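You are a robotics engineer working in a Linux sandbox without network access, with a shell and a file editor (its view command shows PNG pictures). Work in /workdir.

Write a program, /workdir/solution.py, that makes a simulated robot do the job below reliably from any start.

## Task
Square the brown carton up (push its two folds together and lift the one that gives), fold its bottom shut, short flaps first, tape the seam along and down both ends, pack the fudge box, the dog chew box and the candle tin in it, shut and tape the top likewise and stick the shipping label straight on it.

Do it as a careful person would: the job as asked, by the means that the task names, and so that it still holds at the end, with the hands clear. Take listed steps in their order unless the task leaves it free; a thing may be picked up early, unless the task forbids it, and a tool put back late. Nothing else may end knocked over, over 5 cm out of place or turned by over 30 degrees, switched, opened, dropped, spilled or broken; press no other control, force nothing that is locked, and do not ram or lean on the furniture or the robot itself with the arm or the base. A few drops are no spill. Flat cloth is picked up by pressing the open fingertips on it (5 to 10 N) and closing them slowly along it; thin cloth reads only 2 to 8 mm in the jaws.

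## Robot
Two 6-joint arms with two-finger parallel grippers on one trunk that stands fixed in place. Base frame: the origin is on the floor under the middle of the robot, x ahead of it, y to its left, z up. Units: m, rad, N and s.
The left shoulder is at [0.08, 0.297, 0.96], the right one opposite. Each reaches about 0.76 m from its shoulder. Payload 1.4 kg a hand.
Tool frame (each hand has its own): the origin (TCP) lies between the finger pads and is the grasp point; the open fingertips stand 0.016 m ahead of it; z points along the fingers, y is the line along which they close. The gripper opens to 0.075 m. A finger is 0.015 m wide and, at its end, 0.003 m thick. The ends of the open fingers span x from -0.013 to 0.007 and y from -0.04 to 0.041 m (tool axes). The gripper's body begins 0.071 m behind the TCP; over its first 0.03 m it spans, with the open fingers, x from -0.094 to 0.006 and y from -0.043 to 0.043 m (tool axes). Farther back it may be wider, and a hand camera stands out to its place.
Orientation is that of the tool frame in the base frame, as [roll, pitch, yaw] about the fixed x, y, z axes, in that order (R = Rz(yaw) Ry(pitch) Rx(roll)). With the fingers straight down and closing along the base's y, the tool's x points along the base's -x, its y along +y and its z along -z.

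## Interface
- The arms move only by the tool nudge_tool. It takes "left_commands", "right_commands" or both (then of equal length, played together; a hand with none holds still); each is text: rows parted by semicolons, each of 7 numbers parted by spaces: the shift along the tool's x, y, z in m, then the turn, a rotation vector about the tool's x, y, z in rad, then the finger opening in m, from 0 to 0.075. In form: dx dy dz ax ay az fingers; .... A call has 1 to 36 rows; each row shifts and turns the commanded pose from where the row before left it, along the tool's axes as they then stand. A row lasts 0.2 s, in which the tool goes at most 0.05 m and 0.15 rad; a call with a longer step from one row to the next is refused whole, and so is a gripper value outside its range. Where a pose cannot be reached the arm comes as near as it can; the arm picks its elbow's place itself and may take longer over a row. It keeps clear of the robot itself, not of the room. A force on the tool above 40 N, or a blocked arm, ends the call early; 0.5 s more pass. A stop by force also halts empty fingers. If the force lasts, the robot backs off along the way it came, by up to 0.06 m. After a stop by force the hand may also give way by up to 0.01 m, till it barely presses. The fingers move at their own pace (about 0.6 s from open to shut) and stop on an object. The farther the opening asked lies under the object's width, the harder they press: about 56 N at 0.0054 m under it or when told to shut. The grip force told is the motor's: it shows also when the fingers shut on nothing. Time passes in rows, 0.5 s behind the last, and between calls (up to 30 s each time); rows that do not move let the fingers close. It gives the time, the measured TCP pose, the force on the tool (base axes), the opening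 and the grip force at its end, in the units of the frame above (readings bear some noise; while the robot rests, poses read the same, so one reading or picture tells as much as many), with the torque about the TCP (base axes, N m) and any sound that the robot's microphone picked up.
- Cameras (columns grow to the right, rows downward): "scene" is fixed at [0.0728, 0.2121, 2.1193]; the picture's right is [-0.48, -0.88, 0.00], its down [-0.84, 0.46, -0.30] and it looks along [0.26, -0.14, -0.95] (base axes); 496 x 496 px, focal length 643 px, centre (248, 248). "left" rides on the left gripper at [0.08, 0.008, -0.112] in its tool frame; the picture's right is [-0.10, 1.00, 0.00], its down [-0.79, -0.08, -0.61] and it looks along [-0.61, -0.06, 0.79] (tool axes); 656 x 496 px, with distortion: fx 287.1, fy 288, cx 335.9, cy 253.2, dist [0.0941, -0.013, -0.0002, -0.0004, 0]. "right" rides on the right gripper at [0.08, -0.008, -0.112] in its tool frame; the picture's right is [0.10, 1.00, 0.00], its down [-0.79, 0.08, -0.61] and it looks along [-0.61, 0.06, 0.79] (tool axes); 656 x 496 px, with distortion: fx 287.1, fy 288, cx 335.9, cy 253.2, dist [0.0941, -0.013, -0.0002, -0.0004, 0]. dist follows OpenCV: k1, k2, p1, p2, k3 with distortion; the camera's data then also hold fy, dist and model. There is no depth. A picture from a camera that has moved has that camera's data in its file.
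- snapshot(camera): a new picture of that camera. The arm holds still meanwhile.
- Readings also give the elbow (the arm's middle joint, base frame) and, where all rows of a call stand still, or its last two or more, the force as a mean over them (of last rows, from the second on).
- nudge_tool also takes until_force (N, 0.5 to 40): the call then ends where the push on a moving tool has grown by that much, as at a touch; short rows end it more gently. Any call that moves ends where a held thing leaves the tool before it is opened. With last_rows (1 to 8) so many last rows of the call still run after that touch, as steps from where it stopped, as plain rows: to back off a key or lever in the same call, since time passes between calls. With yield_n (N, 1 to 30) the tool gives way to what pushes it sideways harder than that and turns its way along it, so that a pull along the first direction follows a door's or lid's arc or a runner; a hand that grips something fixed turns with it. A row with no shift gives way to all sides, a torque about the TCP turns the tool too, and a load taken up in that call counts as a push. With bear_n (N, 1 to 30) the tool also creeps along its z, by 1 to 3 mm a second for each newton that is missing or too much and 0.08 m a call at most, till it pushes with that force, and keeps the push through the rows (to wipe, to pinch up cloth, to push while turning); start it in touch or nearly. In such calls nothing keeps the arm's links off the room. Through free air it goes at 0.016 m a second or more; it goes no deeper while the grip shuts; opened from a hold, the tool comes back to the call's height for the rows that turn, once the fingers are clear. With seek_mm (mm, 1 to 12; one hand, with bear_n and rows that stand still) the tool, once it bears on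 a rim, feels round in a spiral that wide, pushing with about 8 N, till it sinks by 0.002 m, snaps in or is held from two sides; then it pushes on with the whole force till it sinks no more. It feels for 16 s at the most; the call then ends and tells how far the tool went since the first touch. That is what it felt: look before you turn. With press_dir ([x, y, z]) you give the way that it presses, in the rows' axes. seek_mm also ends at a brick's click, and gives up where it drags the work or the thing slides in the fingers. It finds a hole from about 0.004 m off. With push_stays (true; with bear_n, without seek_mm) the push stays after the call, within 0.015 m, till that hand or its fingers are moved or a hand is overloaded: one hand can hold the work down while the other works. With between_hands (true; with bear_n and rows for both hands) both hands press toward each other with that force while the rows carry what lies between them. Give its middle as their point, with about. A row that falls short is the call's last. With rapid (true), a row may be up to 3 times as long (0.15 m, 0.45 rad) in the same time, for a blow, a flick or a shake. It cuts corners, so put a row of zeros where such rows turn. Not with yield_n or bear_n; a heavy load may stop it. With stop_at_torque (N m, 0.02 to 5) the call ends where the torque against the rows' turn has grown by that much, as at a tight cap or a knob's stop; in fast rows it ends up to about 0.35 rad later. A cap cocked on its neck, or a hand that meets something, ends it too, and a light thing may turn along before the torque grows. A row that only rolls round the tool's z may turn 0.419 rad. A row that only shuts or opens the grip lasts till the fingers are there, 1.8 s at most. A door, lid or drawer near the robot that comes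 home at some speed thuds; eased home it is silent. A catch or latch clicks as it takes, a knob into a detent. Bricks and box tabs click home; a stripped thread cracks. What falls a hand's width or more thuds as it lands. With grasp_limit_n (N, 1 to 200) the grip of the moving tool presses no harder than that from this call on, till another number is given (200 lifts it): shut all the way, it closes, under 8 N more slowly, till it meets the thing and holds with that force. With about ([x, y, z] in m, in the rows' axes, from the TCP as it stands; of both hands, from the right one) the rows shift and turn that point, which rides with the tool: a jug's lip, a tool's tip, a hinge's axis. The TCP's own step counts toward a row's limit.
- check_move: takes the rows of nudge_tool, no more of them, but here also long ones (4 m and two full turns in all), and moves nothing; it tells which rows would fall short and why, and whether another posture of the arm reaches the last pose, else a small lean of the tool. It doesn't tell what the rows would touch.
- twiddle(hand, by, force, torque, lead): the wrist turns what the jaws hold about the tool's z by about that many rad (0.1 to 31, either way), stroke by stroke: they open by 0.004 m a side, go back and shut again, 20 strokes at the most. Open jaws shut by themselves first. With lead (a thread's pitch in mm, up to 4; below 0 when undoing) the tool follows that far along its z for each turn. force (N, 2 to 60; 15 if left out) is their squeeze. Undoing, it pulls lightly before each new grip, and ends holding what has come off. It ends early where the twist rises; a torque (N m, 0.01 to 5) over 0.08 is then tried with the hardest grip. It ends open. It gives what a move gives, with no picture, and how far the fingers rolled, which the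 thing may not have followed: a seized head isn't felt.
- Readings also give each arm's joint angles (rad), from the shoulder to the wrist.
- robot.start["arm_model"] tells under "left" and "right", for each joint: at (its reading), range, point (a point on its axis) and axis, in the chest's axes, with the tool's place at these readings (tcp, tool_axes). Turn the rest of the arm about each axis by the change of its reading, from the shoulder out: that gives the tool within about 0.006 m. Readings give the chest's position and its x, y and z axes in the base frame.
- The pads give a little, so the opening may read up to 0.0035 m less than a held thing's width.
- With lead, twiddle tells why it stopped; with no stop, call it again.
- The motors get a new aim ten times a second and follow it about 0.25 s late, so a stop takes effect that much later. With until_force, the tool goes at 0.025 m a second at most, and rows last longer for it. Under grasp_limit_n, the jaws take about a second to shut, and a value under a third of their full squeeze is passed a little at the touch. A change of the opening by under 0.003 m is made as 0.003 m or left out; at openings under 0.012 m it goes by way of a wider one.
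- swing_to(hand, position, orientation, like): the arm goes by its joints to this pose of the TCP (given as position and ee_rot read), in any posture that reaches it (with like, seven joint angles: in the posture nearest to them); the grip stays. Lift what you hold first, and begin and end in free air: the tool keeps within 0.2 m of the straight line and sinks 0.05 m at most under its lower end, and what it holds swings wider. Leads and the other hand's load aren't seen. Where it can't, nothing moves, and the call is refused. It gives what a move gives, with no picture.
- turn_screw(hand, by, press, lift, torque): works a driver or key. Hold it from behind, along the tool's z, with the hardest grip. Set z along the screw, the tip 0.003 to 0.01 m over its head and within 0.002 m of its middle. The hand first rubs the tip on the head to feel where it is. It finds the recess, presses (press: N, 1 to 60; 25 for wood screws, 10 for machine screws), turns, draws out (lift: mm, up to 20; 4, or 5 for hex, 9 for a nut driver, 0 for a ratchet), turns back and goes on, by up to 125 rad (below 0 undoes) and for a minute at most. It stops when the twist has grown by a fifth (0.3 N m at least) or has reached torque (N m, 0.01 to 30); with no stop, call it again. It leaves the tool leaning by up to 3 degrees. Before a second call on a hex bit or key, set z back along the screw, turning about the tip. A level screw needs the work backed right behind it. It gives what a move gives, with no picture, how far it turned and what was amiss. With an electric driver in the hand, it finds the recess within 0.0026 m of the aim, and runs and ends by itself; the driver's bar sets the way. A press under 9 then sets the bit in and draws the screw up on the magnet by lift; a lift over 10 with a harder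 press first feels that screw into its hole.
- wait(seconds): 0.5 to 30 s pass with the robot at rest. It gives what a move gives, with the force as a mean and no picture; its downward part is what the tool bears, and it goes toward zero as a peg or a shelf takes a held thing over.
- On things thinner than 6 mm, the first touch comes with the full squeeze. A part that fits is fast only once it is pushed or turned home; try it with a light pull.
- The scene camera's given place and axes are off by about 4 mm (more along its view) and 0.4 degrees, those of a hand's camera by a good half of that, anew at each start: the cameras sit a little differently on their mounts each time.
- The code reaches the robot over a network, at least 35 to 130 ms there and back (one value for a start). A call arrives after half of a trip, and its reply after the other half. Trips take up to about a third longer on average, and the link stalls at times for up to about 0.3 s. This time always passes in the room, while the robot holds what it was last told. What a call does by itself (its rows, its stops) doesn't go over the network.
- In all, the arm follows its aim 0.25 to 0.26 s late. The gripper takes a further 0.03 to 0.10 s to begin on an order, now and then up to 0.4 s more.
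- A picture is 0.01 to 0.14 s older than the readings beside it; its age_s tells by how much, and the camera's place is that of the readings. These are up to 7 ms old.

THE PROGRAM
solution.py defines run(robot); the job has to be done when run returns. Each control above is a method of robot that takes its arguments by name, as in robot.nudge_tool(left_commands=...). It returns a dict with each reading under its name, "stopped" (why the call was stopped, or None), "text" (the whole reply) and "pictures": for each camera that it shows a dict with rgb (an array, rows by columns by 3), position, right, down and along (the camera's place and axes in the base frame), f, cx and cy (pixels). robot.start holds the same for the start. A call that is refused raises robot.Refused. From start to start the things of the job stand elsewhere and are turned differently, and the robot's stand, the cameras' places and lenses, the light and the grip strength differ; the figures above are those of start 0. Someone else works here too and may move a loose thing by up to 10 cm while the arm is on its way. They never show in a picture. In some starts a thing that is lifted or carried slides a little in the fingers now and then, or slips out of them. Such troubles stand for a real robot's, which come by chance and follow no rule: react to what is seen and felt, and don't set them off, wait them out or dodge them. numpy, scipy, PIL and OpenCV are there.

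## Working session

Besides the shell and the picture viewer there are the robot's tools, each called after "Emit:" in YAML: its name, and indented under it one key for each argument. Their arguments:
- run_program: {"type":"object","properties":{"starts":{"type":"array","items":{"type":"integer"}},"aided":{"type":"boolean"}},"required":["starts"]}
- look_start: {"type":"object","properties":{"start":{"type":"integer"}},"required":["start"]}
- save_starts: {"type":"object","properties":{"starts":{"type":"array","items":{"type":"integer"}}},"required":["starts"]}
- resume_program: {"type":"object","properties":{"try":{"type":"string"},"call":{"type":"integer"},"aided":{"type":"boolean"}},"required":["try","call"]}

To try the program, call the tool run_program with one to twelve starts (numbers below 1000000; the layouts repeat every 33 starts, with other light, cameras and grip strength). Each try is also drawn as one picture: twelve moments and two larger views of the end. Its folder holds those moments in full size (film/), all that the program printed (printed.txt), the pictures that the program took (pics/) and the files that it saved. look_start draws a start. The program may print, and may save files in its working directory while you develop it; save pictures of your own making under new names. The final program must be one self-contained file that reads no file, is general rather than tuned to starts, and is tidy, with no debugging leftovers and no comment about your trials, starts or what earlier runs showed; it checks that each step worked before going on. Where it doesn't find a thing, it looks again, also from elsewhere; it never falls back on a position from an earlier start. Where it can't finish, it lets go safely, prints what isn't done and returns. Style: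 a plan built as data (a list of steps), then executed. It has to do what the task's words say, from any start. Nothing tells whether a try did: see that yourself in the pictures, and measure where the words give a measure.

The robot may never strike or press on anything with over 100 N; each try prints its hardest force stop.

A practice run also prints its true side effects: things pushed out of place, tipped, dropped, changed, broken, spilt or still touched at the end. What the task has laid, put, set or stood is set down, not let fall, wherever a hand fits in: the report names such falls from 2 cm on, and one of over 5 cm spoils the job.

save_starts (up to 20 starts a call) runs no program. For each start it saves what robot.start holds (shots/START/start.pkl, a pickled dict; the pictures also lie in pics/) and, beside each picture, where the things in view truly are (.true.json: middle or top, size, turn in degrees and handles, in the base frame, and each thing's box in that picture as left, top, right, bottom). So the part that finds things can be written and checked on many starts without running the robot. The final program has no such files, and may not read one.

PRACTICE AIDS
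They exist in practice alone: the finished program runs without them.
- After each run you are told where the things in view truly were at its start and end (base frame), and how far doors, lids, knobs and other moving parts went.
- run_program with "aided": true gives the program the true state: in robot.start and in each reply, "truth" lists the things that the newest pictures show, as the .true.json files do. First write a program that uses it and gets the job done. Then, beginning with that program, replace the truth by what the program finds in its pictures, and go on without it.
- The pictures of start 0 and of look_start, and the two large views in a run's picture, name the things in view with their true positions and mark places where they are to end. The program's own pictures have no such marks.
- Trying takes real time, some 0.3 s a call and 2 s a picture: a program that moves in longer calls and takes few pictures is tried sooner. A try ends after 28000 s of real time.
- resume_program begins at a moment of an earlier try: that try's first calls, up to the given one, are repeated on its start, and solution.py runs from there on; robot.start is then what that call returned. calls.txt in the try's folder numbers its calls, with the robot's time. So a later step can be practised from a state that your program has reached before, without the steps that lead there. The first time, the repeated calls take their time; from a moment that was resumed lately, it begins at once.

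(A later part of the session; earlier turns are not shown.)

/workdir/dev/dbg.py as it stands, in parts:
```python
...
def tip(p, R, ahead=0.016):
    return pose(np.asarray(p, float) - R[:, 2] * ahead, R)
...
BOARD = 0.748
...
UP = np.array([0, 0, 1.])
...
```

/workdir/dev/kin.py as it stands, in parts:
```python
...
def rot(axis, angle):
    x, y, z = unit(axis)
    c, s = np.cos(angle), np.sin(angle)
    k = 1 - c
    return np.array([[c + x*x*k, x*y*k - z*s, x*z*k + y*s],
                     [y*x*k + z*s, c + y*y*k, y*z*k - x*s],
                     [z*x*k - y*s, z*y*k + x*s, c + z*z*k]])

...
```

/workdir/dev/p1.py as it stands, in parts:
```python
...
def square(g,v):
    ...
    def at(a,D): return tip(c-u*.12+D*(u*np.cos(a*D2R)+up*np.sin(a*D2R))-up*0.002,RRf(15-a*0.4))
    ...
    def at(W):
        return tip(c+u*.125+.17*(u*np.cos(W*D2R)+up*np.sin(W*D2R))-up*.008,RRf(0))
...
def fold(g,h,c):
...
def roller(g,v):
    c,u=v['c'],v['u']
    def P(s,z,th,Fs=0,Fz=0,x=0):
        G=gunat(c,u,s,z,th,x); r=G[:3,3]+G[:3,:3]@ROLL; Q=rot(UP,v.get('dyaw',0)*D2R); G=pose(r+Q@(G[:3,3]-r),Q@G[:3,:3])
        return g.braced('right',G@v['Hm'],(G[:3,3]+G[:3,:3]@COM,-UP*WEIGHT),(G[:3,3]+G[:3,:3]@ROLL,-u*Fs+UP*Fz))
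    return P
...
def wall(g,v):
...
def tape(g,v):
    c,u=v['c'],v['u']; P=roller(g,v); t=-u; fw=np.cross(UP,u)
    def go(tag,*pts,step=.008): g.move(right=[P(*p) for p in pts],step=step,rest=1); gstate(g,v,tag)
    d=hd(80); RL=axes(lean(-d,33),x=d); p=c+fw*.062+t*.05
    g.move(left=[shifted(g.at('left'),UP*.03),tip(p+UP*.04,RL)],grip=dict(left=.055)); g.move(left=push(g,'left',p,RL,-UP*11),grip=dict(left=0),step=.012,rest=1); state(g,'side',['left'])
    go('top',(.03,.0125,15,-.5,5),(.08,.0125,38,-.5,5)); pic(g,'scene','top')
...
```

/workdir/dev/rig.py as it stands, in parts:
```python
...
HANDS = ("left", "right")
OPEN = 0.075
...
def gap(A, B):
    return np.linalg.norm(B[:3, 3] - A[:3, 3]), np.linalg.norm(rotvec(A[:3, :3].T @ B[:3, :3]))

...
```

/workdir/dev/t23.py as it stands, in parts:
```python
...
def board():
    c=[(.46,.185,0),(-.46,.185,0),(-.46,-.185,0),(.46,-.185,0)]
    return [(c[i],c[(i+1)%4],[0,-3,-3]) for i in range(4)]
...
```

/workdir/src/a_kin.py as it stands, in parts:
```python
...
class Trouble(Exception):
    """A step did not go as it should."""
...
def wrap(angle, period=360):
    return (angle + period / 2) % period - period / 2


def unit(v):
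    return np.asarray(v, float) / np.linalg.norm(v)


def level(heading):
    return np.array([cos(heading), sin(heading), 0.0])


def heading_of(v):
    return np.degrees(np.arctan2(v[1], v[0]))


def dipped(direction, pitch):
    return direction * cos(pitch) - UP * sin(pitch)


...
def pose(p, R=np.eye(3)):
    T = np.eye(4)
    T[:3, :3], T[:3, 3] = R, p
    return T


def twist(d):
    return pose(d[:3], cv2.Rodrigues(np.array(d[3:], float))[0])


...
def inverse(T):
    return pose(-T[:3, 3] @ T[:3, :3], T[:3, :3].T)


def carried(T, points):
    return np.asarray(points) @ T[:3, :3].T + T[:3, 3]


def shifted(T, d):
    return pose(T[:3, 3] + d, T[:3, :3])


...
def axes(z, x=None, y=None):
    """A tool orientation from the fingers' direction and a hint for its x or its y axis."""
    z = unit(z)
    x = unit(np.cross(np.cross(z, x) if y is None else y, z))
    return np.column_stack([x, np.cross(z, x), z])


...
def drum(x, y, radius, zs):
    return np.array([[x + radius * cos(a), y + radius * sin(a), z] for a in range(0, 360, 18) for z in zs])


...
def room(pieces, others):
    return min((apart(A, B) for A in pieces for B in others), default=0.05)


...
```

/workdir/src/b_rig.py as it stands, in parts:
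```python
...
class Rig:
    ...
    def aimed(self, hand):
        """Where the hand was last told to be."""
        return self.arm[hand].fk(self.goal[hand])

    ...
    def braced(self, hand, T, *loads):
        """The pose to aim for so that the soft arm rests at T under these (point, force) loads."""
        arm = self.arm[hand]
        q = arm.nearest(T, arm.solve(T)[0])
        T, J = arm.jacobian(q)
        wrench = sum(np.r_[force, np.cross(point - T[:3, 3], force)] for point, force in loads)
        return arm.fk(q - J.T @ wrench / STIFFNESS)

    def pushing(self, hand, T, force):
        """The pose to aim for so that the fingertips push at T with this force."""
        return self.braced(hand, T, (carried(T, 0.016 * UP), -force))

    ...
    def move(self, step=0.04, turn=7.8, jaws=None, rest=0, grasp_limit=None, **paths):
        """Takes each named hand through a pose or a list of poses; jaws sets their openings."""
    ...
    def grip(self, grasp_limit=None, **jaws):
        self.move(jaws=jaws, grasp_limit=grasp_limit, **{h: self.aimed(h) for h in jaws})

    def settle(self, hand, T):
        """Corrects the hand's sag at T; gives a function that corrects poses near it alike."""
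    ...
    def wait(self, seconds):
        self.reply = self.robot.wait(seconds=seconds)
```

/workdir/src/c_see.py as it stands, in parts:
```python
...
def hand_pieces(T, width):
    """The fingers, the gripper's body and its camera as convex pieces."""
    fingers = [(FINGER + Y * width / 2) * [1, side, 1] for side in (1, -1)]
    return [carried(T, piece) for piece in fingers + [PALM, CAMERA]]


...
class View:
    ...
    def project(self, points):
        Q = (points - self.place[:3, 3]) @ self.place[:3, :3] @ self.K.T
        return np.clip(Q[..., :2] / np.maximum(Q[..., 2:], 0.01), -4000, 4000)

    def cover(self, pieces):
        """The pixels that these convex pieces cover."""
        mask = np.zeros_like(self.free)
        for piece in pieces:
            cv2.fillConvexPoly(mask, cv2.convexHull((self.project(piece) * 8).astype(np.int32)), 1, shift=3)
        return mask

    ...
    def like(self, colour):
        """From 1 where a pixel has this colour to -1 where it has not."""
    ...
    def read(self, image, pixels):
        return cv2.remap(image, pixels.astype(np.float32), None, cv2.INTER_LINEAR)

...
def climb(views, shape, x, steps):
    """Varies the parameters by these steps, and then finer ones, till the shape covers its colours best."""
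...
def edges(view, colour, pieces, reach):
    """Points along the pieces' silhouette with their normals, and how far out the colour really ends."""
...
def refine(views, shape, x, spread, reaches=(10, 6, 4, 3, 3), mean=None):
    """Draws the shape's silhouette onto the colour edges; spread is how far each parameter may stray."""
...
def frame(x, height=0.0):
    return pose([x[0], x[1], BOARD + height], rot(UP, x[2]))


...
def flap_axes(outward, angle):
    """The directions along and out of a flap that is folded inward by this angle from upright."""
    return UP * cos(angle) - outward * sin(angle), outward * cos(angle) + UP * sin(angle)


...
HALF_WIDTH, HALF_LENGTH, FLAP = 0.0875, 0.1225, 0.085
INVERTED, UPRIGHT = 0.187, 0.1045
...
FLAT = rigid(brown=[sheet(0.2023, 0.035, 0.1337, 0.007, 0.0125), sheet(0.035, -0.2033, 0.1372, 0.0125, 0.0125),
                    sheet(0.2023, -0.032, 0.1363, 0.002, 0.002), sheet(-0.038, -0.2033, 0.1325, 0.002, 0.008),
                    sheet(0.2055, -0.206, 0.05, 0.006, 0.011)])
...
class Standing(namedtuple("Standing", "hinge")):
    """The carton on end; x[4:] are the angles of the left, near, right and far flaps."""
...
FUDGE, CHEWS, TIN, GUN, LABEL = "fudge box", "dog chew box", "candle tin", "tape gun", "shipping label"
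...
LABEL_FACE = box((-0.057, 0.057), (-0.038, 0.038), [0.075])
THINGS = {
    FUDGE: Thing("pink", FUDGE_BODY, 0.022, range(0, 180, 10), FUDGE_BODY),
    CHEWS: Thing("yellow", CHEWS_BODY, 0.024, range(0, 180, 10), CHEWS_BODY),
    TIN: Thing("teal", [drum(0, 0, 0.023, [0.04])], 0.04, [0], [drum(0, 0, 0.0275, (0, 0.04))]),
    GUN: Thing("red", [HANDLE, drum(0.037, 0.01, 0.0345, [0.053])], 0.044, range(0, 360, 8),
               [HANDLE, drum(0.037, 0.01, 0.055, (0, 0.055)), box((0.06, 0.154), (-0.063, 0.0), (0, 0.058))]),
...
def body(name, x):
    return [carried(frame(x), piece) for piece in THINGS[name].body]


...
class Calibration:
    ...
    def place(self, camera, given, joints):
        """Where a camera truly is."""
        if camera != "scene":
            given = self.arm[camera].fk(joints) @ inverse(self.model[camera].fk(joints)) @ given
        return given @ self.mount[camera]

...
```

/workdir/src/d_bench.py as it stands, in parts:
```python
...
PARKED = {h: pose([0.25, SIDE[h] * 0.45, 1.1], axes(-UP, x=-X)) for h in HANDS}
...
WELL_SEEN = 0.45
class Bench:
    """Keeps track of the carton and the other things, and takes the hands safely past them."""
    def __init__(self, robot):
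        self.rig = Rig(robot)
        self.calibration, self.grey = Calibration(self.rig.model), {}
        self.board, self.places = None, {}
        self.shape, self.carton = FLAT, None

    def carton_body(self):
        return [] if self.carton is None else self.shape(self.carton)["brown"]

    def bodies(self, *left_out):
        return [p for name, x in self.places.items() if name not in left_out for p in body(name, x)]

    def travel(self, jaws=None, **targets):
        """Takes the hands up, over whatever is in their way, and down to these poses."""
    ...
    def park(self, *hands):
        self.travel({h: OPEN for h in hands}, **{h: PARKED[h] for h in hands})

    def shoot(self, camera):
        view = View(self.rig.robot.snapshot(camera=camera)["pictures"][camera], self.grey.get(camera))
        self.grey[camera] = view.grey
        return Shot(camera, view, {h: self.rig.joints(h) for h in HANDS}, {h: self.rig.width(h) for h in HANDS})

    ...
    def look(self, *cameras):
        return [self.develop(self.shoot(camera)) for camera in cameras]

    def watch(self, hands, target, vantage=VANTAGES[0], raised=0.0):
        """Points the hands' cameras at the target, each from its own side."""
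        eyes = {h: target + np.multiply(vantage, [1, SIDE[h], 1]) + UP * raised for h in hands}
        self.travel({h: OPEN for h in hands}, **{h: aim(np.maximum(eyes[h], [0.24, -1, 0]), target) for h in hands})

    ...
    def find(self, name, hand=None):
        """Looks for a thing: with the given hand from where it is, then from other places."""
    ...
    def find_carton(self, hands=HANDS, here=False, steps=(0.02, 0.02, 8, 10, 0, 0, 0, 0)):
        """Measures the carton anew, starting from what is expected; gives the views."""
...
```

```bash
cd /workdir; cat > src/e_carton.py <<'E'
from d_bench import *

# ---------------------------------------------------------------- handling the carton

TAPING_HEADING = 55


def in_step(*moments):
    """Turns a sequence of {hand: pose} into a path for each hand."""
    return {hand: [moment[hand] for moment in moments] for hand in moments[0]}


def raised(moment, height):
    return {hand: shifted(T, UP * height) for hand, T in moment.items()}


def work_spot(board, purpose):
    """Where on this board both arms reach the carton well: x, y, heading."""
    if purpose == "squaring":
        return np.array([min(0.483, board[0] + 0.075), min(-0.11, board[1] - 0.02), 0])
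    x, y, heading, overhang = {"folding": (0.43, -0.06, 0, 0.09), "taping": (0.43, -0.11, TAPING_HEADING, 0.09),
                               "turning": (0.44, -0.09, 10, 0.1), "packing": (0.41, -0.06, 6, 0.13)}[purpose]
    return np.array([max(x, board[0] - overhang), y, heading])


def under_wall(flat):
    """The place of the flat carton's lower long wall."""
    return flat + 0.085 * level(flat[2] + 90)


def stop_finger(y, z, lean):
    """The left fingertips as a stop for the left fold."""
    return tip([-0.005, y, z], [0.35, -sin(lean), -cos(lean)], x=-X)


def fold_finger(span, angle):
    """The right fingertips at the right fold, this far from the left fold and this steeply above it."""
    lean = 15 - 0.4 * angle
    return tip([0, 0.12 - span * cos(angle), span * sin(angle) - 0.002], [0, sin(lean), -cos(lean)], x=-X)


def corner_finger(walls):
    """The right fingertips at the upper right corner of the lying carton."""
    return tip([0, -0.125 - 0.17 * cos(walls), 0.17 * sin(walls) - 0.008], [0.2, 0, -1], x=-X)


def drag(bench, target):
    """Slides the flat carton to a place under the fingertips of both hands."""
    rig, start = bench.rig, bench.carton
    middle = (start[2] + target[2]) / 2

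    def hands(share, force, height=0.0):
        x = start + share * (target - start)
        spots = {h: frame(x, 0.011 + height)[:3, 3] + SIDE[h] * 0.1 * level(90 + x[2] - middle) for h in HANDS}
        return {h: rig.pushing(h, tip(spots[h], dipped(level(-SIDE[h] * 50), 58), x=-UP), -UP * force) for h in HANDS}
    bench.travel({h: 0 for h in HANDS}, **hands(0, 0, 0.05))
    rig.move(step=0.012, rest=1, **in_step(hands(0, 0), hands(0, 7)))
    rig.move(step=0.012, turn=4, rest=2, **in_step(*[hands(share, 7) for share in np.linspace(0, 1, 7)]))
    rig.move(step=0.02, **in_step(hands(1, 0), hands(1, 0, 0.08)))
    bench.carton = target


def square_up(bench):
    """Pushes the two folds together, lifts the right one and bends the walls over till they stay."""
    rig = bench.rig
    for _ in range(4):
        C, seen = frame(under_wall(bench.carton)), bench.carton
        down = {"left": C @ stop_finger(0.13, -0.002, 38), "right": C @ fold_finger(0.43, 0)}
        bench.travel({h: 0 for h in HANDS}, **raised(down, 0.09))
        bench.find_carton(here=True)
        if np.linalg.norm((bench.carton - seen) * [1, 1, 0.003]) < 0.01:
            break
    C, spot = frame(under_wall(bench.carton)), work_spot(bench.board, "squaring") + UP * bench.carton[2]
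    down = {"left": C @ stop_finger(0.13, -0.002, 38), "right": C @ fold_finger(0.43, 0)}
    rig.move(step=0.02, jaws={h: 0 for h in HANDS}, **in_step(raised(down, 0.04), down))
    rig.move(step=0.008, left=C @ stop_finger(0.105, -0.002, 38), right=C @ fold_finger(0.39, 0))
    lifting = [(0.39, 4), (0.39, 15), (0.39, 25), (0.39, 30), (0.35, 30), (0.31, 33), (0.28, 35)]
    rig.move(step=0.015, right=[C @ fold_finger(*stage) for stage in lifting])
    rig.move(step=0.01, left=C @ stop_finger(0.117, 0.012, 38))
    rig.move(step=0.01, left=frame(spot) @ stop_finger(0.117, 0.012, 38), right=frame(spot) @ fold_finger(0.28, 35))
    bench.shape, bench.carton = lying, np.r_[spot, 88]
    overbend(bench, 10)


def overbend(bench, seconds):
    """Holds the walls bent past square for a while, lets them spring back and measures them."""
    rig, C = bench.rig, frame(bench.carton)
    rig.move(step=0.01, turn=3.5, left=C @ stop_finger(0.117, 0.009, 55), right=C @ corner_finger(95))
    rig.move(step=0.01, right=[C @ corner_finger(walls) for walls in (110, 120, 128)])
    rig.wait(seconds)
    back = [corner_finger(walls) for walls in (115, 100, 85, 75)] + [shifted(corner_finger(70), [0, -0.05, 0.03])]
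    rig.move(step=0.015, right=[C @ T for T in back])
    rig.move(left=C @ stop_finger(0.167, 0.09, 55))
    bench.find_carton()


def true_up(bench):
    """Bends the walls over again as long as they rest short of square."""
    for _ in range(3):
        if bench.carton[3] > 83:
            return
        C, walls = frame(bench.carton), bench.carton[3]
        bench.travel({h: 0 for h in HANDS}, left=C @ stop_finger(0.16, 0.07, 55),
                     right=C @ shifted(corner_finger(walls), [0, -0.04, 0]))
        bench.rig.move(step=0.015, left=C @ stop_finger(0.125, 0.009, 55))
        bench.carton[3] = 88
        overbend(bench, min(0.7 * (89 - walls), 14))
    raise Trouble("the walls spring back too far")


def stand_up(bench):
    """Takes the lying carton by its upper flap and stands it on its far end."""
    rig, C, walls = bench.rig, frame(bench.carton), bench.carton[3]
    flap = np.array([-0.108, -0.17 * cos(walls), 0.17 * sin(walls)])
    spot = work_spot(bench.board, "folding")

    def hand(point, pitch):
        return pose(point, rot(Y, pitch) @ axes(level(20), y=-UP))

    def hanging(tilt, height=0.0):
        return frame(spot) @ hand([-0.077, -0.02, height] + rot(Y, tilt) @ [-0.243, 0, 0.17], 76)
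    bench.travel({"right": 0.06}, left=PARKED["left"], right=C @ hand(flap + [-0.075, -0.08, 0.06], 45))
    rig.move(step=0.025, rest=1, right=[C @ hand(flap + [-0.06, -0.02, 0.022], 35), C @ hand(flap + UP * 0.005, 25)])
    rig.move(step=0.006, rest=1, jaws={"right": 0.025}, right=C @ hand(flap + [0.002, 0.003, 0.022], 25))
    rig.move(step=0.018, rest=1, jaws={"right": 0}, right=C @ hand(flap + [0.02, 0.02, 0.09], 25))
    bench.check_grip("right", 0.001, 0.007, "the flap")
    rig.move(step=0.02, turn=5, rest=2, right=[C @ hand(flap + [0.02, 0.04, 0.14], 45), hanging(65, 0.025)])
    rig.move(step=0.015, rest=2, right=[hanging(tilt) for tilt in range(65, 91, 5)])
    bench.shape, bench.carton = Standing(INVERTED), np.r_[spot, 88, 0, 0, 0, 0]
    rig.grip(right=0.04)
    rig.move(right=[shifted(hanging(90), d) for d in ([-0.01, -0.02, 0.06], [-0.07, -0.2, 0.08])])
    bench.find_carton()
    if abs(bench.carton[3] - 90) > 9:
        raise Trouble("the carton does not stand square")


def fold_short_flaps(bench):
    """Folds both short flaps in at once, so that their pushes cancel."""
    rig, C = bench.rig, frame(bench.carton, bench.shape.hinge - 0.0035)

    def hands(angle, lead, away=0.0):
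        poses = {}
        for hand in HANDS:
            outward = Y * SIDE[hand]
            along, out = flap_axes(outward, angle)
            poses[hand] = C @ tip(outward * (0.122 + away) + 0.066 * along - lead * out, dipped(-outward, 48), x=outward)
        return poses
    bench.travel({h: 0.06 for h in HANDS}, **raised(hands(0, -0.05), 0.06))
    rig.move(rest=1, **hands(0, -0.03))
    for angles in ((0, 10, 20, 30, 45), (60, 75, 90, 105)):
        rig.move(step=0.012, rest=1, **in_step(*[hands(angle, min(0.022, angle / 1000)) for angle in angles]))
    rig.move(step=0.02, **in_step(hands(100, 0), hands(80, 0), raised(hands(40, 0, 0.05), 0.04)))
    bench.carton[[4, 6]] = 65
    bench.find_carton(steps=(0.01, 0.01, 4, 6, 40, 0, 40, 0))
    if bench.carton[[4, 6]].min() < 35:
        raise Trouble("a short flap is still up")


def fold_long_flaps(bench):
    """Holds the short flaps down, and creases the long ones over them by their side edges."""
    rig, C = bench.rig, frame(bench.carton, bench.shape.hinge)

    def pinch(hand, angle, lean, height, inset):
        side = SIDE[hand]
        along, _ = flap_axes(-side * X, angle)
        point = -side * 0.087 * X + side * (0.12 - inset) * Y + height * along
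        return C @ tip(point, -side * Y * cos(lean) - along * sin(lean), x=-side * along)

    def easiest(hand, leans):
        return max(leans, key=lambda lean: rig.arm[hand].ease(*[pinch(hand, a, lean, 0.06, 0.033) for a in (10, 45, 82)]))
    near_lean, far_lean = easiest("left", (-15, -5, 5, 15)), easiest("right", (20, 28, 36, 45))

    def low(angle, height, force=0.0, inset=0.036):
        return rig.pushing("left", pinch("left", angle, 36, height, inset), -UP * force)

    def near(angle, inset=0.033, rise=0.0):
        return shifted(pinch("left", angle, near_lean, 0.056, inset), UP * rise)

    def far(angle, inset=0.033, rise=0.0):
        return shifted(pinch("right", angle, far_lean, 0.06, inset), UP * rise)

    def holder(y, z, x=0.04):
        return C @ tip([x, -y, z], dipped(Y, 48), x=-Y)
    bench.travel({"left": 0.04, "right": 0}, left=shifted(low(0, 0.05, inset=-0.04), UP * 0.06), right=holder(0.09, 0.15))
    rig.move(rest=1, left=[low(0, 0.05, inset=-0.04), low(0, 0.04, inset=0.03)],
             right=[holder(0.07, 0.08), holder(0.065, 0.045)])
    rig.move(step=0.012, rest=1, jaws={"left": 0.015}, left=low(0, 0.002, 3.5), right=holder(0.06, -0.012))
    rig.grip(left=0)
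    bench.check_grip("left", 0.001, 0.007, "the near flap")
    rig.move(turn=4.6, rest=1, left=[low(angle, 0.002, 3) for angle in (15, 30, 46)])
    rig.move(rest=1, jaws={"right": 0.045},
             right=[holder(0.08, 0.05), holder(0.17, 0.09, 0.07), far(3, -0.04, 0.02), far(3)])
    rig.grip(right=0)
    bench.check_grip("right", 0.001, 0.007, "the far flap")
    rig.move(turn=5.2, right=[far(angle, rise=-0.008) for angle in (12, 22, 34, 48, 64, 84)],
             left=[low(angle, 0.002, 3) for angle in (46, 45, 39, 32, 28, 26)])
    rig.move(turn=5.7, jaws={"left": 0.02}, left=low(22, 0.005), right=far(62))
    rig.move(step=0.02, rest=1, jaws={"left": 0.04}, left=[low(20, 0.03, inset=0.02), near(18)], right=[far(54), far(50)])
    rig.grip(left=0)
    bench.check_grip("left", 0.001, 0.007, "the near flap")
    rig.move(turn=5.2, rest=1, left=[near(angle, rise=-0.006) for angle in (28, 46, 64, 84)])
    rig.move(turn=5.7, jaws={h: 0.012 for h in HANDS}, left=near(50), right=far(48))
    rig.move(jaws={h: 0.02 for h in HANDS}, left=[near(46, -0.03), near(30, -0.06, 0.08)],
             right=[far(46, -0.03), far(30, -0.06, 0.08)])
    bench.carton[4:] = 85, 45, 85, 45
    bench.find_carton(steps=(0.01, 0.01, 4, 0, 0, 20, 0, 20))
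    if bench.carton[[5, 7]].min() < 28:
        raise Trouble("a long flap is still up")


def slide(bench, purpose):
    """Takes two opposite corners between the open fingers and slides the carton to its work spot."""
    rig, target = bench.rig, work_spot(bench.board, purpose)
    height, squeeze = (0.125, 2.5) if bench.shape.hinge == INVERTED else (0.072, 6)
    for _ in range(3):
        start = bench.carton[:3].copy()
        if np.linalg.norm((start - target) * [1, 1, 0.003]) < 0.025:
            return

        def hands(share, clearance, force):
            x, poses = start + share * (target - start), {}
            C = frame(x, height)
            for hand in HANDS:
                corner = SIDE[hand] * np.array([HALF_WIDTH, HALF_LENGTH, 0])
                facing = level(max(-125, -102 - x[2]) if hand == "left" else min(55, 92 - x[2]))
                point = corner + unit(corner) * clearance - SIDE[hand] * 0.03 * np.abs(np.cross(UP, facing))
                T = C @ tip(point - 0.005 * facing, dipped(facing, 46), x=-UP)
                poses[hand] = rig.pushing(hand, T, -C[:3, :3] @ unit(corner) * force)
            return poses
        bench.travel({h: 0.06 for h in HANDS}, **raised(hands(0, 0.07, 0), 0.13))
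        rig.move(**hands(0, 0.045, 0))
        rig.move(step=0.015, rest=1, **in_step(hands(0, 0, 0), hands(0, 0, squeeze)))
        rig.move(step=0.015, turn=4.6, rest=2, **in_step(*[hands(share, 0, squeeze) for share in (0.25, 0.5, 0.75, 1)]))
        bench.carton[:3] = target
        rig.move(step=0.02, **in_step(hands(1, 0, 0), hands(1, 0.04, 0), raised(hands(1, 0.05, 0), 0.13)))
        bench.find_carton()
    raise Trouble("the carton does not go to its place")


def turn_over(bench):
    """Lifts the carton between both hands, rolls it over with the left wrist and sets it down."""
    rig, spot = bench.rig, work_spot(bench.board, "packing")
    start, aloft, end = np.r_[bench.carton[:3], 0.119], np.array([0.44, -0.08, 13, 0.252]), np.r_[spot, 0.07]
    up = np.array([0, 0, 0, 1])

    def hands(x, roll, pitch, force=10.0, clearance=0.0):
        C = frame(x, x[3])
        R = rot(X, pitch) @ rot(Y, roll) @ axes(-Y, x=-UP)
        upper = 0.024 * (pitch > 0) * (UP - rot(X, pitch) @ UP)
        poses = {"left": C @ tip(Y * (0.124 + clearance) + upper, R[:, 2], x=R[:, 0]),
                 "right": tip(carried(C, -Y * (0.126 + clearance)), dipped(level(88), 30 + 8 * (pitch >= 30)), x=-X)}
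        return {h: rig.pushing(h, T, force * (0.055 * UP - SIDE[h] * C[:3, 1])) for h, T in poses.items()}
    bench.travel({"left": 0.045, "right": 0}, **hands(start + 0.13 * up, -90, 30, 0, 0.06))
    rig.move(**hands(start, -90, 15, 0, 0.03))
    rig.move(step=0.012, rest=1, **in_step(hands(start, -90, 15, 0), hands(start, -90, 15)))
    rig.move(step=0.01, rest=1, **hands(start + 0.03 * up, -90, 12))
    rig.move(step=0.015, turn=4.6, rest=1, **in_step(hands((start + aloft) / 2 + 0.02 * up, -90, 5), hands(aloft, -90, 0)))
    rig.move(turn=6.9, rest=1, **in_step(*[hands(aloft, roll, 0) for roll in range(-60, 91, 30)]))
    rig.move(step=0.02, turn=4.6, rest=1, **in_step(hands(aloft - [0, 0, 3, 0.06], 90, 15), hands(end + 0.03 * up, 90, 30)))
    rig.move(step=0.008, rest=1, **hands(end - 0.008 * up, 90, 30))
    bench.shape, bench.carton = Standing(UPRIGHT), np.r_[spot, 90, 0, 0, 0, 0]
    rig.move(step=0.02, **in_step(hands(end, 90, 30, 0), hands(end + 0.01 * up, 90, 30, 0, 0.03),
                                  hands(end + 0.2 * up, 90, 30, 0, 0.07)))
    bench.find_carton()
E
cat > src/f_goods.py <<'E'
from e_carton import *

# ---------------------------------------------------------------- handling the goods and the tape gun

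Good = namedtuple("Good", "hand width height lean berth")
GOODS = {FUDGE: Good("left", 0.052, 0.036, -20, (0.036, -0.055)), CHEWS: Good("left", 0.055, 0.04, -20, (-0.036, -0.055)),
         TIN: Good("right", 0.055, 0.04, -30, (0, 0.062))}
ROLLER, GUN_MIDDLE, GUN_WEIGHT = np.array([0.14, -0.048, 0.029]), np.array([0.01, 0, 0.029]), 5.0
TAPING_GRASP = tip([-0.055, -0.018, 0.005], dipped(X, 78), x=X)
MOVING_GRASPS = [tip([x, -0.018, 0.005], dipped(X, pitch), x=-X) for x in (-0.06, -0.08) for pitch in (90, 78, 66)]


def grasp_of(name, heading, lean, offset=0.0):
    """The hand on one of the goods, with its camera toward this heading."""
    R = axes(-UP * cos(lean) + level(heading) * sin(lean), x=level(heading))
    return pose(offset * level(heading) + UP * (GOODS[name].height - 0.006), R)


def grasps_of(name, leans):
    if name == TIN:
        return [grasp_of(name, heading, lean) for lean in leans for heading in range(0, 360, 30)]
    return [grasp_of(name, heading, lean, offset) for lean in leans for heading in (0, 180) for offset in (0.008, 0.022)]


def hand_for(name):
    return GOODS[name].hand if name in GOODS else "right"


def jaws_for(name):
    return min(OPEN, GOODS[name].width + 0.018) if name in GOODS else 0.055


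def best_grasp(bench, name, grasps, *places, others=None):
    """The grasp that is best in reach and clear of other things at all these places, or None."""
    others = bench.bodies(name) + bench.carton_body() if others is None else others
    best, rating = None, 0
    for H in grasps:
        poses = [frame(x) @ H for x in places]
        pieces = [np.vstack([p, p + UP * 0.06]) for T in poses for p in hand_pieces(T, jaws_for(name))]
        clear = min(room(pieces, others), 0.012) - 0.002
        if clear > 0:
            ease = min(bench.rig.arm[hand_for(name)].ease(*poses, *[shifted(T, UP * 0.05) for T in poses]), 0.2) - 0.03
            if ease * clear > rating:
                best, rating = H, ease * clear
            if rating > 0.00169:
                break
    return best


def pick(bench, name, grasps, *also_at):
    """Hovers over a thing till it is seen to lie still there, grips it and gives the grasp."""
    rig, hand = bench.rig, hand_for(name)
    for _ in range(5):
        seen = bench.places[name]
        H = best_grasp(bench, name, grasps, seen, *also_at)
        if H is None:
            raise Trouble("the hand has no room at the " + name)
        hover = shifted(frame(seen) @ H, UP * 0.075)
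        bench.travel({hand: jaws_for(name)}, **{hand: hover})
        bench.find(name, hand)
        now = bench.places[name]
        now[2] = seen[2] + wrap(now[2] - seen[2], 360 if name == GUN else 180)
        if np.linalg.norm((now - seen) * [1, 1, 0.001]) < 0.012 and gap(rig.aimed(hand), hover)[0] < 0.03:
            break
    else:
        raise Trouble("the %s does not lie still" % name)
    T = frame(now) @ H
    rig.move(step=0.015, rest=1, **{hand: [shifted(T, UP * 0.045), T]})
    rig.grip(200 if name == GUN else 15, **{hand: 0})
    check_held(bench, name)
    return H


def check_held(bench, name):
    width = GOODS[name].width if name in GOODS else 0.022
    bench.check_grip(hand_for(name), width - 0.007, width + 0.005, "the " + name)


def way_out(bench, name):
    """The shortest shift along the board after which a thing can be lifted freely."""
    own, others = body(name, bench.places[name]), bench.bodies(name) + bench.carton_body()
    shifts = [level(heading) * distance for distance in (0, 0.025, 0.05) for heading in range(0, 360, 45)]
    return max(shifts, key=lambda d: min(room([np.vstack([p + d / 2, p + d]) for p in own], others), 0.003) +
               min(room([np.vstack([p + d, p + d + UP * 0.1]) for p in own], others), 0.006))


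def carry(bench, name, grasps, target):
    """Lifts a thing just clear of the others, and sets it down at another place on the board."""
    rig, hand = bench.rig, hand_for(name)
    H = pick(bench, name, grasps, target)
    start, end, out = frame(bench.places[name]) @ H, frame(target) @ H, way_out(bench, name)
    swept = [np.vstack([p + out, q]) for p, q in zip(body(name, bench.places[name]), body(name, target))]
    passed = [p[:, 2].max() - BOARD for p in bench.bodies(name) + bench.carton_body() if room(swept, [p]) < 0.01]
    height = UP * (max(passed, default=0) + 0.02)
    rig.move(step=0.015, turn=4.6, rest=1, **{hand: [shifted(start, UP * 0.008), shifted(start, out + UP * 0.008),
                                                     shifted(start, out + height), shifted(end, height), end]})
    check_held(bench, name)
    bench.places[name] = target.copy()
    rig.grip(200, **{hand: jaws_for(name)})
    rig.move(step=0.025, rest=1, **{hand: shifted(end, UP * 0.08)})
    bench.find(name, hand)
    if np.linalg.norm(bench.places[name][:2] - target[:2]) > 0.02:
        raise Trouble("the %s is not where it was put" % name)


def on_board(bench, pieces, overhang):
    corners = carried(inverse(frame(bench.board)), np.vstack(pieces))
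    return (np.abs(corners[:, :2]) < np.array([0.185, 0.46]) + overhang).all()


def places_near(bench, x, headings):
    """Places all over the board, the nearest to x first."""
    grid = itertools.product(np.arange(-0.16, 0.17, 0.02), np.arange(-0.44, 0.45, 0.02))
    spots = [carried(frame(bench.board), [a, b, 0])[:2] for a, b in grid]
    places = [np.r_[spot, heading] for spot in spots for heading in headings(spot)]
    return sorted(places, key=lambda p: np.linalg.norm((p - x) * [1, 1, 0.0007]))


def set_aside(bench, name, needed):
    """Moves one of the goods to the nearest place that is not needed and from which it can be packed."""
    here, grasps = bench.places[name], grasps_of(name, (0, -20, 20, 35))
    grasps = [H for H in grasps if best_grasp(bench, name, [H], here) is not None]
    taken = needed + bench.bodies(name) + bench.carton_body()
    for x in places_near(bench, here, lambda _: [here[2]] if name == TIN else here[2] + np.arange(-90, 91, 30)):
        pieces = body(name, x)
        if grasps and on_board(bench, pieces, 0) and room(pieces, taken) > 0.018 \
                and best_grasp(bench, name, grasps_of(name, [GOODS[name].lean]), x) is not None \
                and best_grasp(bench, name, grasps, x) is not None:
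            return carry(bench, name, grasps, x)
    raise Trouble("there is no free place for the " + name)


def gun_berth(bench, home):
    """The nearest place where the tape gun lies so that the wrist can take it for taping."""
    shoulder = bench.rig.arm["right"].points[0]
    busy = [carried(frame(work_spot(bench.board, purpose)), drum(0, 0, 0.19, (0, 0.2))) for purpose in ("taping", "folding")]
    for x in places_near(bench, home, lambda spot: [heading_of(spot - shoulder[:2]) + 68]):
        pieces = body(GUN, x)
        if on_board(bench, pieces[1:], 0.01) and room(pieces, busy) > 0.01 \
                and best_grasp(bench, GUN, [TAPING_GRASP], x, others=[]) is not None \
                and best_grasp(bench, GUN, MOVING_GRASPS, x, home, others=[]) is not None:
            return x
    raise Trouble("the tape gun is out of reach")


def flat_target(bench):
    """Where the flat carton has to lie for squaring: where it is, if the hands can work there."""
    x, C = bench.carton, frame(under_wall(bench.carton))
    left = C @ stop_finger(0.13, -0.002, 38)
    if abs(x[2]) < 16 and x[0] < bench.board[0] + 0.04 and room(hand_pieces(left, 0), body(LABEL, bench.places[LABEL])) > 0.008:
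        return x
    return bench.board + [-0.025, 0, 0]


def make_room(bench):
    """Moves goods out of the way of the work, and slides the flat carton to where it can be squared."""
    for _ in range(7):
        flat = flat_target(bench)
        C, W = frame(under_wall(flat)), frame(work_spot(bench.board, "squaring") + UP * flat[2])
        needed = [np.vstack(FLAT(x)["brown"]) for x in np.linspace(bench.carton, flat, 7)]
        needed += hand_pieces(C @ stop_finger(0.13, -0.002, 38), 0) + hand_pieces(C @ fold_finger(0.43, 0), 0)
        needed += hand_pieces(W @ stop_finger(0.125, 0.009, 55), 0)
        needed += [np.vstack([carried(T, box((-0.137, 0.137), (-0.15, 0.125), (0, 0.1))) for T in (C, W)])]
        needed += [carried(frame(work_spot(bench.board, purpose)), drum(0, 0, 0.16, (0, 0.2)))
                   for purpose in ("folding", "taping", "packing")]
        berth = gun_berth(bench, bench.places[GUN])
        needed += body(GUN, berth) + hand_pieces(frame(berth) @ TAPING_GRASP, jaws_for(GUN))
        in_way = [name for name in GOODS if room(body(name, bench.places[name]), needed) < 0.006]
        if in_way:
            free = [name for name in in_way if best_grasp(bench, name, grasps_of(name, (0, -20, 20)), bench.places[name]) is not None]
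            set_aside(bench, (free + in_way)[0], needed)
        elif flat is not bench.carton:
            drag(bench, flat)
            bench.find_carton()
        else:
            return
    raise Trouble("things stay in the way")


def pack(bench, name):
    """Takes one of the goods and sets it down in its berth on the carton's floor."""
    rig, good = bench.rig, GOODS[name]
    hand, grasps = good.hand, grasps_of(name, [good.lean])
    bench.park(*[h for h in HANDS if h != hand])
    if best_grasp(bench, name, grasps, bench.places[name]) is None:
        set_aside(bench, name, [])
    H = pick(bench, name, grasps)
    start, out = frame(bench.places[name]) @ H, way_out(bench, name)
    C = frame(bench.carton, 0.008) @ pose([0, 0, 0], rot(UP, SIDE[hand] * 90 - heading_of(H[:3, 0])))
    across, along = good.berth

    def inside(x, y, z, load=1.5):
        T = shifted(C, rot(UP, bench.carton[2]) @ [x, y, z]) @ H
        return rig.braced(hand, T, (T[:3, 3], -UP * load))
    entry = along + SIDE[hand] * 0.008
    rig.move(step=0.02, **{hand: [shifted(start, UP * 0.008), shifted(start, out + UP * 0.008), shifted(start, out + UP * 0.05)]})
    check_held(bench, name)
    rig.move(rest=1, **{hand: [shifted(start, out + UP * 0.225), inside(0, entry, 0.22)]})
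    check_held(bench, name)
    rig.move(step=0.02, rest=1, **{hand: [inside(0, entry, 0.12), inside(across / 3.6, entry, 0.065)]})
    rig.move(step=0.012, rest=1, **{hand: [inside(across, along, 0.05), inside(across, along, 0.01), inside(across, along, -0.006, 0)]})
    check_held(bench, name)
    del bench.places[name]
    rig.grip(200, **{hand: good.width + 0.008})
    rig.move(step=0.02, **{hand: [inside(0.95 * across, along, 0.04, 0), inside(0, entry, 0.08, 0), inside(0, entry, 0.22, 0)]})
    if not is_packed(bench, name):
        raise Trouble("the %s is not in the carton" % name)


def is_packed(bench, name):
    """Looks into the carton, and tells whether the thing lies there below the rim."""
    hand, C = GOODS[name].hand, frame(bench.carton)
    bench.watch([hand], carried(C, [0, GOODS[name].berth[1], 0.04]), (-0.02, 0.1, 0.36))
    view, = bench.look(hand)
    inner = view.cover([carried(C, box((-0.083, 0.083), (-0.118, 0.118), (0.008, 0.05)))])
    return np.sum(inner * view.free * (view.like(THINGS[name].colour) > 0)) > 250
E
cat > src/g_tape.py <<'E'
from f_goods import *

# ---------------------------------------------------------------- taping and labelling
# A stage of the tape gun's way: its speed (m a row), and points with the roller's place along the seam and
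# above the top, the gun's tilt, and the force of the carton on the roller along the seam and upward.

TAPE_ON = [(0.02, [(-0.17, -0.043, -20, 0, 0)]),
           (0.008, [(-0.135, -0.043, -20, 0, 0), (-0.135, -0.043, -20, -5, 0)]),
           (0.008, [(-0.135, -0.029, -20, -5, 0)]),
           (0.008, [(-0.135, -0.015, -18, -5, 0)]),
           (0.008, [(-0.135, -0.003, -15, -5, 0)]),
           (0.008, [(-0.131, 0.008, -10, -3, 3)]),
           (0.006, [(-0.122, 0.0125, -5, -1, 5), (-0.11, 0.0125, 0, 0, 5)]),
           (0.008, [(-0.05, 0.0125, 5, 0, 5)])]
TAPE_OFF = [(0.008, [(0.03, 0.0125, 15, -0.5, 5), (0.08, 0.0125, 38, -0.5, 5)]),
            (0.007, [(0.11, 0.0125, 44, 0, 5)]),
            (0.005, [(0.122, 0.0125, 48, 0, 4), (0.14, 0.01, 52, 0, 2.5)]),
            (0.008, [(0.14, -0.008, 52, 0, 0), (0.135, -0.012, 52, 5, 0)]),
            (0.008, [(0.135, -0.025, 52, 5, 0)]),
            (0.008, [(0.135, -0.045, 52, 5, 0)]),
            (0.008, [(0.135, -0.045, 36, 4, 0)]),
            (0.015, [(0.145, -0.045, 34, 0, 0), (0.17, -0.04, 30, 0, 0), (0.19, 0, 20, 0, 0), (0.17, 0.06, 10, 0, 0)]),
            (0.025, [(0, 0.06, 0, 0, 0), (-0.2, 0.05, -5, 0, 0)])]


def rolling(y, z, tilt):
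    """The tape gun, nose down, with its roller at this place."""
    R = np.array([[0, 0, -1], [-sin(tilt), -cos(tilt), 0], [-cos(tilt), sin(tilt), 0]])
    return pose([0, y, z] - R @ ROLLER, R)


GUN_READY = frame([0.46, -0.36, 29]) @ rolling(0, 0.17, 0)


def with_gun(bench, G, force=np.zeros(3), weight=GUN_WEIGHT):
    """The pose to aim for so that the held gun rests at G, with this force on its roller."""
    return bench.rig.braced("right", G @ bench.gun_grasp, (carried(G, GUN_MIDDLE), -UP * weight), (carried(G, ROLLER), force))


def ready_gun(bench):
    """Turns the tape gun on the board so that it can be taken for taping."""
    if bench.gun_home is None:
        bench.gun_home = bench.places[GUN].copy()
    if best_grasp(bench, GUN, [TAPING_GRASP], bench.places[GUN]) is None:
        carry(bench, GUN, MOVING_GRASPS, gun_berth(bench, bench.gun_home))


def take_gun(bench):
    """Lifts the tape gun, turns it nose down and looks how it sits in the fingers."""
    rig = bench.rig
    bench.gun_grasp = H = pick(bench, GUN, [TAPING_GRASP])
    rig.move(step=0.02, right=shifted(rig.aimed("right"), UP * 0.15))
    rig.move(turn=5.7, rest=3, right=with_gun(bench, GUN_READY))
    check_held(bench, GUN)
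    views, T = bench.look("right", "scene"), rig.at("right")

    def shape(x):
        return {"red": [carried(T @ twist(x) @ inverse(H), piece) for piece in THINGS[GUN].pieces]}
    x = climb(views, shape, np.zeros(6), [0.004, 0, 0.004, 0, 0.05, 0])
    fit = refine(views, shape, x, [0.006, 0.001, 0.004, 0.01, 0.1, 0.01], mean=np.zeros(6))
    bench.gun_grasp = H @ inverse(twist(fit.x))
    if fit.support < WELL_SEEN or abs(fit.x[4]) > 0.35:
        raise Trouble("the tape gun sits askew in the fingers")


def lay_gun_down(bench):
    rig, G = bench.rig, frame(bench.places[GUN])
    rig.move(turn=5.7, right=[with_gun(bench, shifted(GUN_READY, UP * 0.02)), with_gun(bench, shifted(G, UP * 0.13))])
    rig.move(step=0.02, rest=1, right=with_gun(bench, shifted(G, UP * 0.02)))
    rig.move(step=0.008, rest=1, right=with_gun(bench, shifted(G, -UP * 0.002), weight=0))
    rig.grip(right=jaws_for(GUN))
    bench.gun_grasp = None
    rig.move(rest=1, right=shifted(rig.aimed("right"), UP * 0.09))
    bench.find(GUN, "right")


def return_gun(bench):
    carry(bench, GUN, MOVING_GRASPS, bench.gun_home)


def hold_shut(bench):
    """Presses both long flaps down with the open left fingers, one on each."""
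    rig, C = bench.rig, frame(bench.carton, bench.shape.hinge + 0.002)

    def hand(height, force):
        return rig.pushing("left", C @ tip([0, 0.07, height], dipped(-Y, 62), x=Y), -UP * force)
    bench.travel({"left": OPEN}, left=hand(0.11, 0))
    rig.move(rest=1, left=hand(0.075, 0))
    rig.move(step=0.015, left=[hand(0.04, 2), hand(0.025, 6)])
    rig.move(step=0.008, rest=2, jaws={"left": 0.055}, left=hand(0, 16))
    bench.carton[4:] = 90, 86, 90, 86
    bench.find_carton(["right"], steps=(0.008, 0.008, 4, 0, 0, 0, 0, 0))


def tape_seam(bench):
    """Rolls one strip up the right end, along the seam and down the left end, while the left hand steadies."""
    rig = bench.rig
    ready_gun(bench)
    hold_shut(bench)
    take_gun(bench)
    C = frame(bench.carton, bench.shape.hinge + 0.002)

    def roll(stages):
        for speed, points in stages:
            rig.move(step=speed, rest=1, right=[with_gun(bench, C @ rolling(y, z, tilt), C[:3, :3] @ [0, along, up])
                                                for y, z, tilt, along, up in points])
    roll(TAPE_ON)
    beside = tip(carried(C, [0.062, 0.05, 0]), dipped(level(-100), 33), x=level(80))
    rig.move(left=[shifted(rig.at("left"), UP * 0.03), shifted(beside, UP * 0.04)])
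    rig.move(step=0.012, rest=1, jaws={"left": 0}, left=rig.pushing("left", beside, -UP * 11))
    roll(TAPE_OFF)
    rig.move(step=0.02, left=[rig.at("left"), shifted(rig.at("left"), UP * 0.06)])
    lay_gun_down(bench)
    bench.carton[4:] = 90
    covered = tape_cover(bench, bench.find_carton(steps=(0.008, 0.008, 4, 0, 0, 10, 0, 10)))
    if min(covered) < 0.75:
        raise Trouble("the tape covers only %s of right end, seam and left end" % np.round(covered, 2))


def tape_cover(bench, views):
    """The shares of the right end's top 3 cm, the seam and the left end's top 3 cm that show tape."""
    C = frame(bench.carton, bench.shape.hinge + 0.002)
    down = np.outer(np.linspace(-0.03, -0.004, 8), UP)
    stretches = [(down - HALF_LENGTH * Y, -Y), (np.outer(np.linspace(-0.115, 0.115, 40), Y), UP), (down + HALF_LENGTH * Y, Y)]
    shares = []
    for points, normal in stretches:
        votes = np.zeros(len(points))
        for view in views:
            facing = unit(carried(inverse(C), view.place[:3, 3]) - points.mean(0)) @ normal
            pixels = view.project(carried(C, points[:, None] + np.outer([-0.06, -0.012, 0.012, 0.06], X)))
            depth = view.read(view.tint.sum(axis=2), pixels)
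            taped = depth[:, 1:3].max(axis=1) > 1.3 * depth[:, [0, 3]].mean(axis=1)
            votes += (facing > 0.2) * facing * view.read(view.free, pixels).all(axis=1) * np.where(taped, 1, -1)
        shares.append(np.mean(votes[votes != 0] > 0) if votes.any() else 0.0)
    return shares


def stick_label(bench):
    """Peels the label off by its free end, lays it along the far flap and presses it on."""
    rig = bench.rig
    bench.park("right")
    bench.find(LABEL)
    F = frame(bench.places[LABEL], 0.075)
    T = tip([-0.041, 0, -0.003], dipped(X, 18), y=-UP)
    ready = F @ shifted(T, [-0.035, 0, 0.008])
    bench.travel({"left": 0.03}, left=F @ shifted(T, [-0.06, 0, 0.1]))
    rig.move(rest=1, left=ready)
    rig.settle("left", ready)
    corrected = rig.settle("left", ready)
    rig.move(step=0.01, rest=1, left=corrected(F @ T))
    rig.grip(200, left=0)
    rig.move(step=0.005, rest=1, left=corrected(F @ shifted(T, [-0.005, 0, 0.015])))
    rig.move(step=0.012, left=[corrected(F @ shifted(T, d)) for d in ([-0.03, 0, 0.06], [-0.05, 0, 0.13])])
    M = frame(bench.carton, UPRIGHT + 0.0025) @ pose([0.04, 0, 0])

    def laying(height):
        return M @ tip([0, np.sqrt(0.098 ** 2 - min(height, 0.056) ** 2) - 0.057, height + 0.003], dipped(-Y, 18), y=-UP)

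    def presser(x, y, height, force=0.0):
        return rig.pushing("right", tip(carried(M, [x, y, height]), dipped(Y, 60), x=-Y), -UP * force)
    rig.move(rest=1, left=[shifted(laying(0.12), 0.03 * M[:3, 1]), laying(0.075)])
    corrected = rig.settle("left", laying(0.075))
    for heights in ((0.056, 0.045, 0.03), (0.015, 0)):
        rig.move(step=0.006, rest=1, left=[corrected(laying(height)) for height in heights])
    bench.travel({"right": 0}, right=presser(0, -0.02, 0.03))
    rig.move(step=0.008, rest=1, right=presser(0, -0.02, 0, 6))
    rig.grip(left=0.012)
    rig.move(step=0.008, left=[shifted(rig.aimed("left"), M[:3, :3] @ d) for d in ([0, 0.03, 0.006], [0, 0.08, 0.03])])
    bench.park("left")
    last = 0, -0.02
    for spot in [(-0.02, -0.04), (0.02, -0.04), (0.02, 0), (-0.02, 0), (-0.02, 0.04), (0.02, 0.04)]:
        rig.move(step=0.015, rest=1, right=[presser(*last, 0.012), presser(*spot, 0.012), presser(*spot, 0, 6)])
        last = spot
    rig.move(step=0.02, right=presser(*last, 0.06))
    check_label(bench, M)


def check_label(bench, M):
    def shape(x):
        return {"white": [carried(frame(x, UPRIGHT + 0.003 - 0.075), LABEL_FACE)]}
    views = bench.find_carton(steps=(0.008, 0.008, 4, 0, 0, 0, 0, 0))
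    x = climb(views, shape, np.r_[M[:2, 3], bench.carton[2] + 90], [0.01, 0.01, 6])
    fit = refine(views, shape, x, [0.02, 0.02, 10])
    if fit.support < WELL_SEEN or abs(wrap(fit.x[2] - bench.carton[2], 90)) > 6:
        raise Trouble("the label does not lie straight on the carton")
E
cat > src/h_plan.py <<'E'
from g_tape import *

# ---------------------------------------------------------------- the plan

Step = namedtuple("Step", "words action arguments tries", defaults=((), 1))
PLAN = [Step("calibrate and find the things", Bench.survey, tries=3),
        Step("make room", make_room, tries=3),
        Step("square the carton up", square_up),
        Step("set the walls square", true_up),
        Step("stand the carton bottom up", stand_up),
        Step("fold the short bottom flaps", fold_short_flaps),
        Step("fold the long bottom flaps", fold_long_flaps),
        Step("turn the carton for taping", slide, ["taping"]),
        Step("tape the bottom", tape_seam),
        Step("turn the carton back", slide, ["turning"]),
        Step("turn the carton over", turn_over),
        Step("pack the fudge box", pack, [FUDGE]),
        Step("pack the dog chew box", pack, [CHEWS]),
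        Step("pack the candle tin", pack, [TIN]),
        Step("fold the short top flaps", fold_short_flaps),
        Step("fold the long top flaps", fold_long_flaps),
        Step("turn the carton for taping", slide, ["taping"]),
        Step("tape the top", tape_seam),
        Step("put the tape gun back", return_gun),
        Step("stick the label on", stick_label),
        Step("clear the hands", Bench.park, HANDS)]


def perform(bench, step):
    """Does one step, again if need be; gives what went wrong at the last try, or None."""
    for _ in range(step.tries):
        try:
            step.action(bench, *step.arguments)
            return None
        except (Trouble, bench.rig.robot.Refused) as trouble:
            problem = str(trouble)
    return problem


def run(robot):
    bench = Bench(robot)
    for index, step in enumerate(PLAN):
        problem = perform(bench, step)
        if problem:
            print("Stopped, since %s. Not done: %s." % (problem, "; ".join(s.words for s in PLAN[index:])))
            return
    print("The carton is packed, taped and labelled.")
E
python3 - <<'P'
s=open('/workdir/src/d_bench.py').read()
s=s.replace('''        self.shape, self.carton = FLAT, None
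''','''        self.shape, self.carton = FLAT, None
        self.gun_home = self.gun_grasp = None
''')
s=s.replace('''    def shoot(self''','''    def check_grip(self, hand, least, most, what):
        if not least < self.rig.width(hand) < most:
            raise Trouble("%s is not between the %s fingers" % (what, hand))

    def shoot(self''')
open('/workdir/src/d_bench.py','w').write(s)
P
grep -h "pinch\|pinched" runs/0{27,35,61,62}*/log.txt | head
```

```text
== pinch
pinch t35 C[468,-87,762 y-91 t7] bb=-13 rt=0 W=52 |l 423,166,943 e0,-3,-3 r0,1,0 F0,-1,0 w0.0 |r 375,-184,926 e5,6,15 r2,-3,0 F0,0,1 w2.7
CKPT pinch call 17
== pinch
pinch t46 C[445,-111,792 y-89 t18] bb=-7 |l 423,172,941 e1,3,-4 r0,0,0 F0,0,0 w0.0 |r 390,-103,1002 e-1,0,-8 r-1,1,0 F1,0,-1 w2.7
CKPT pinch call 15
pinched t386 C[456,-57,802 y-82 t90] |l 269,7,853 e8,-11,19 r-4,-4,-2 F0,0,3 w3.0
pinched t386 C[457,-57,802 y-82 t90] lt=88 rt=95 |l 269,11,865 e6,-12,15 r-4,-2,-2 F0,0,4 w3.0
```

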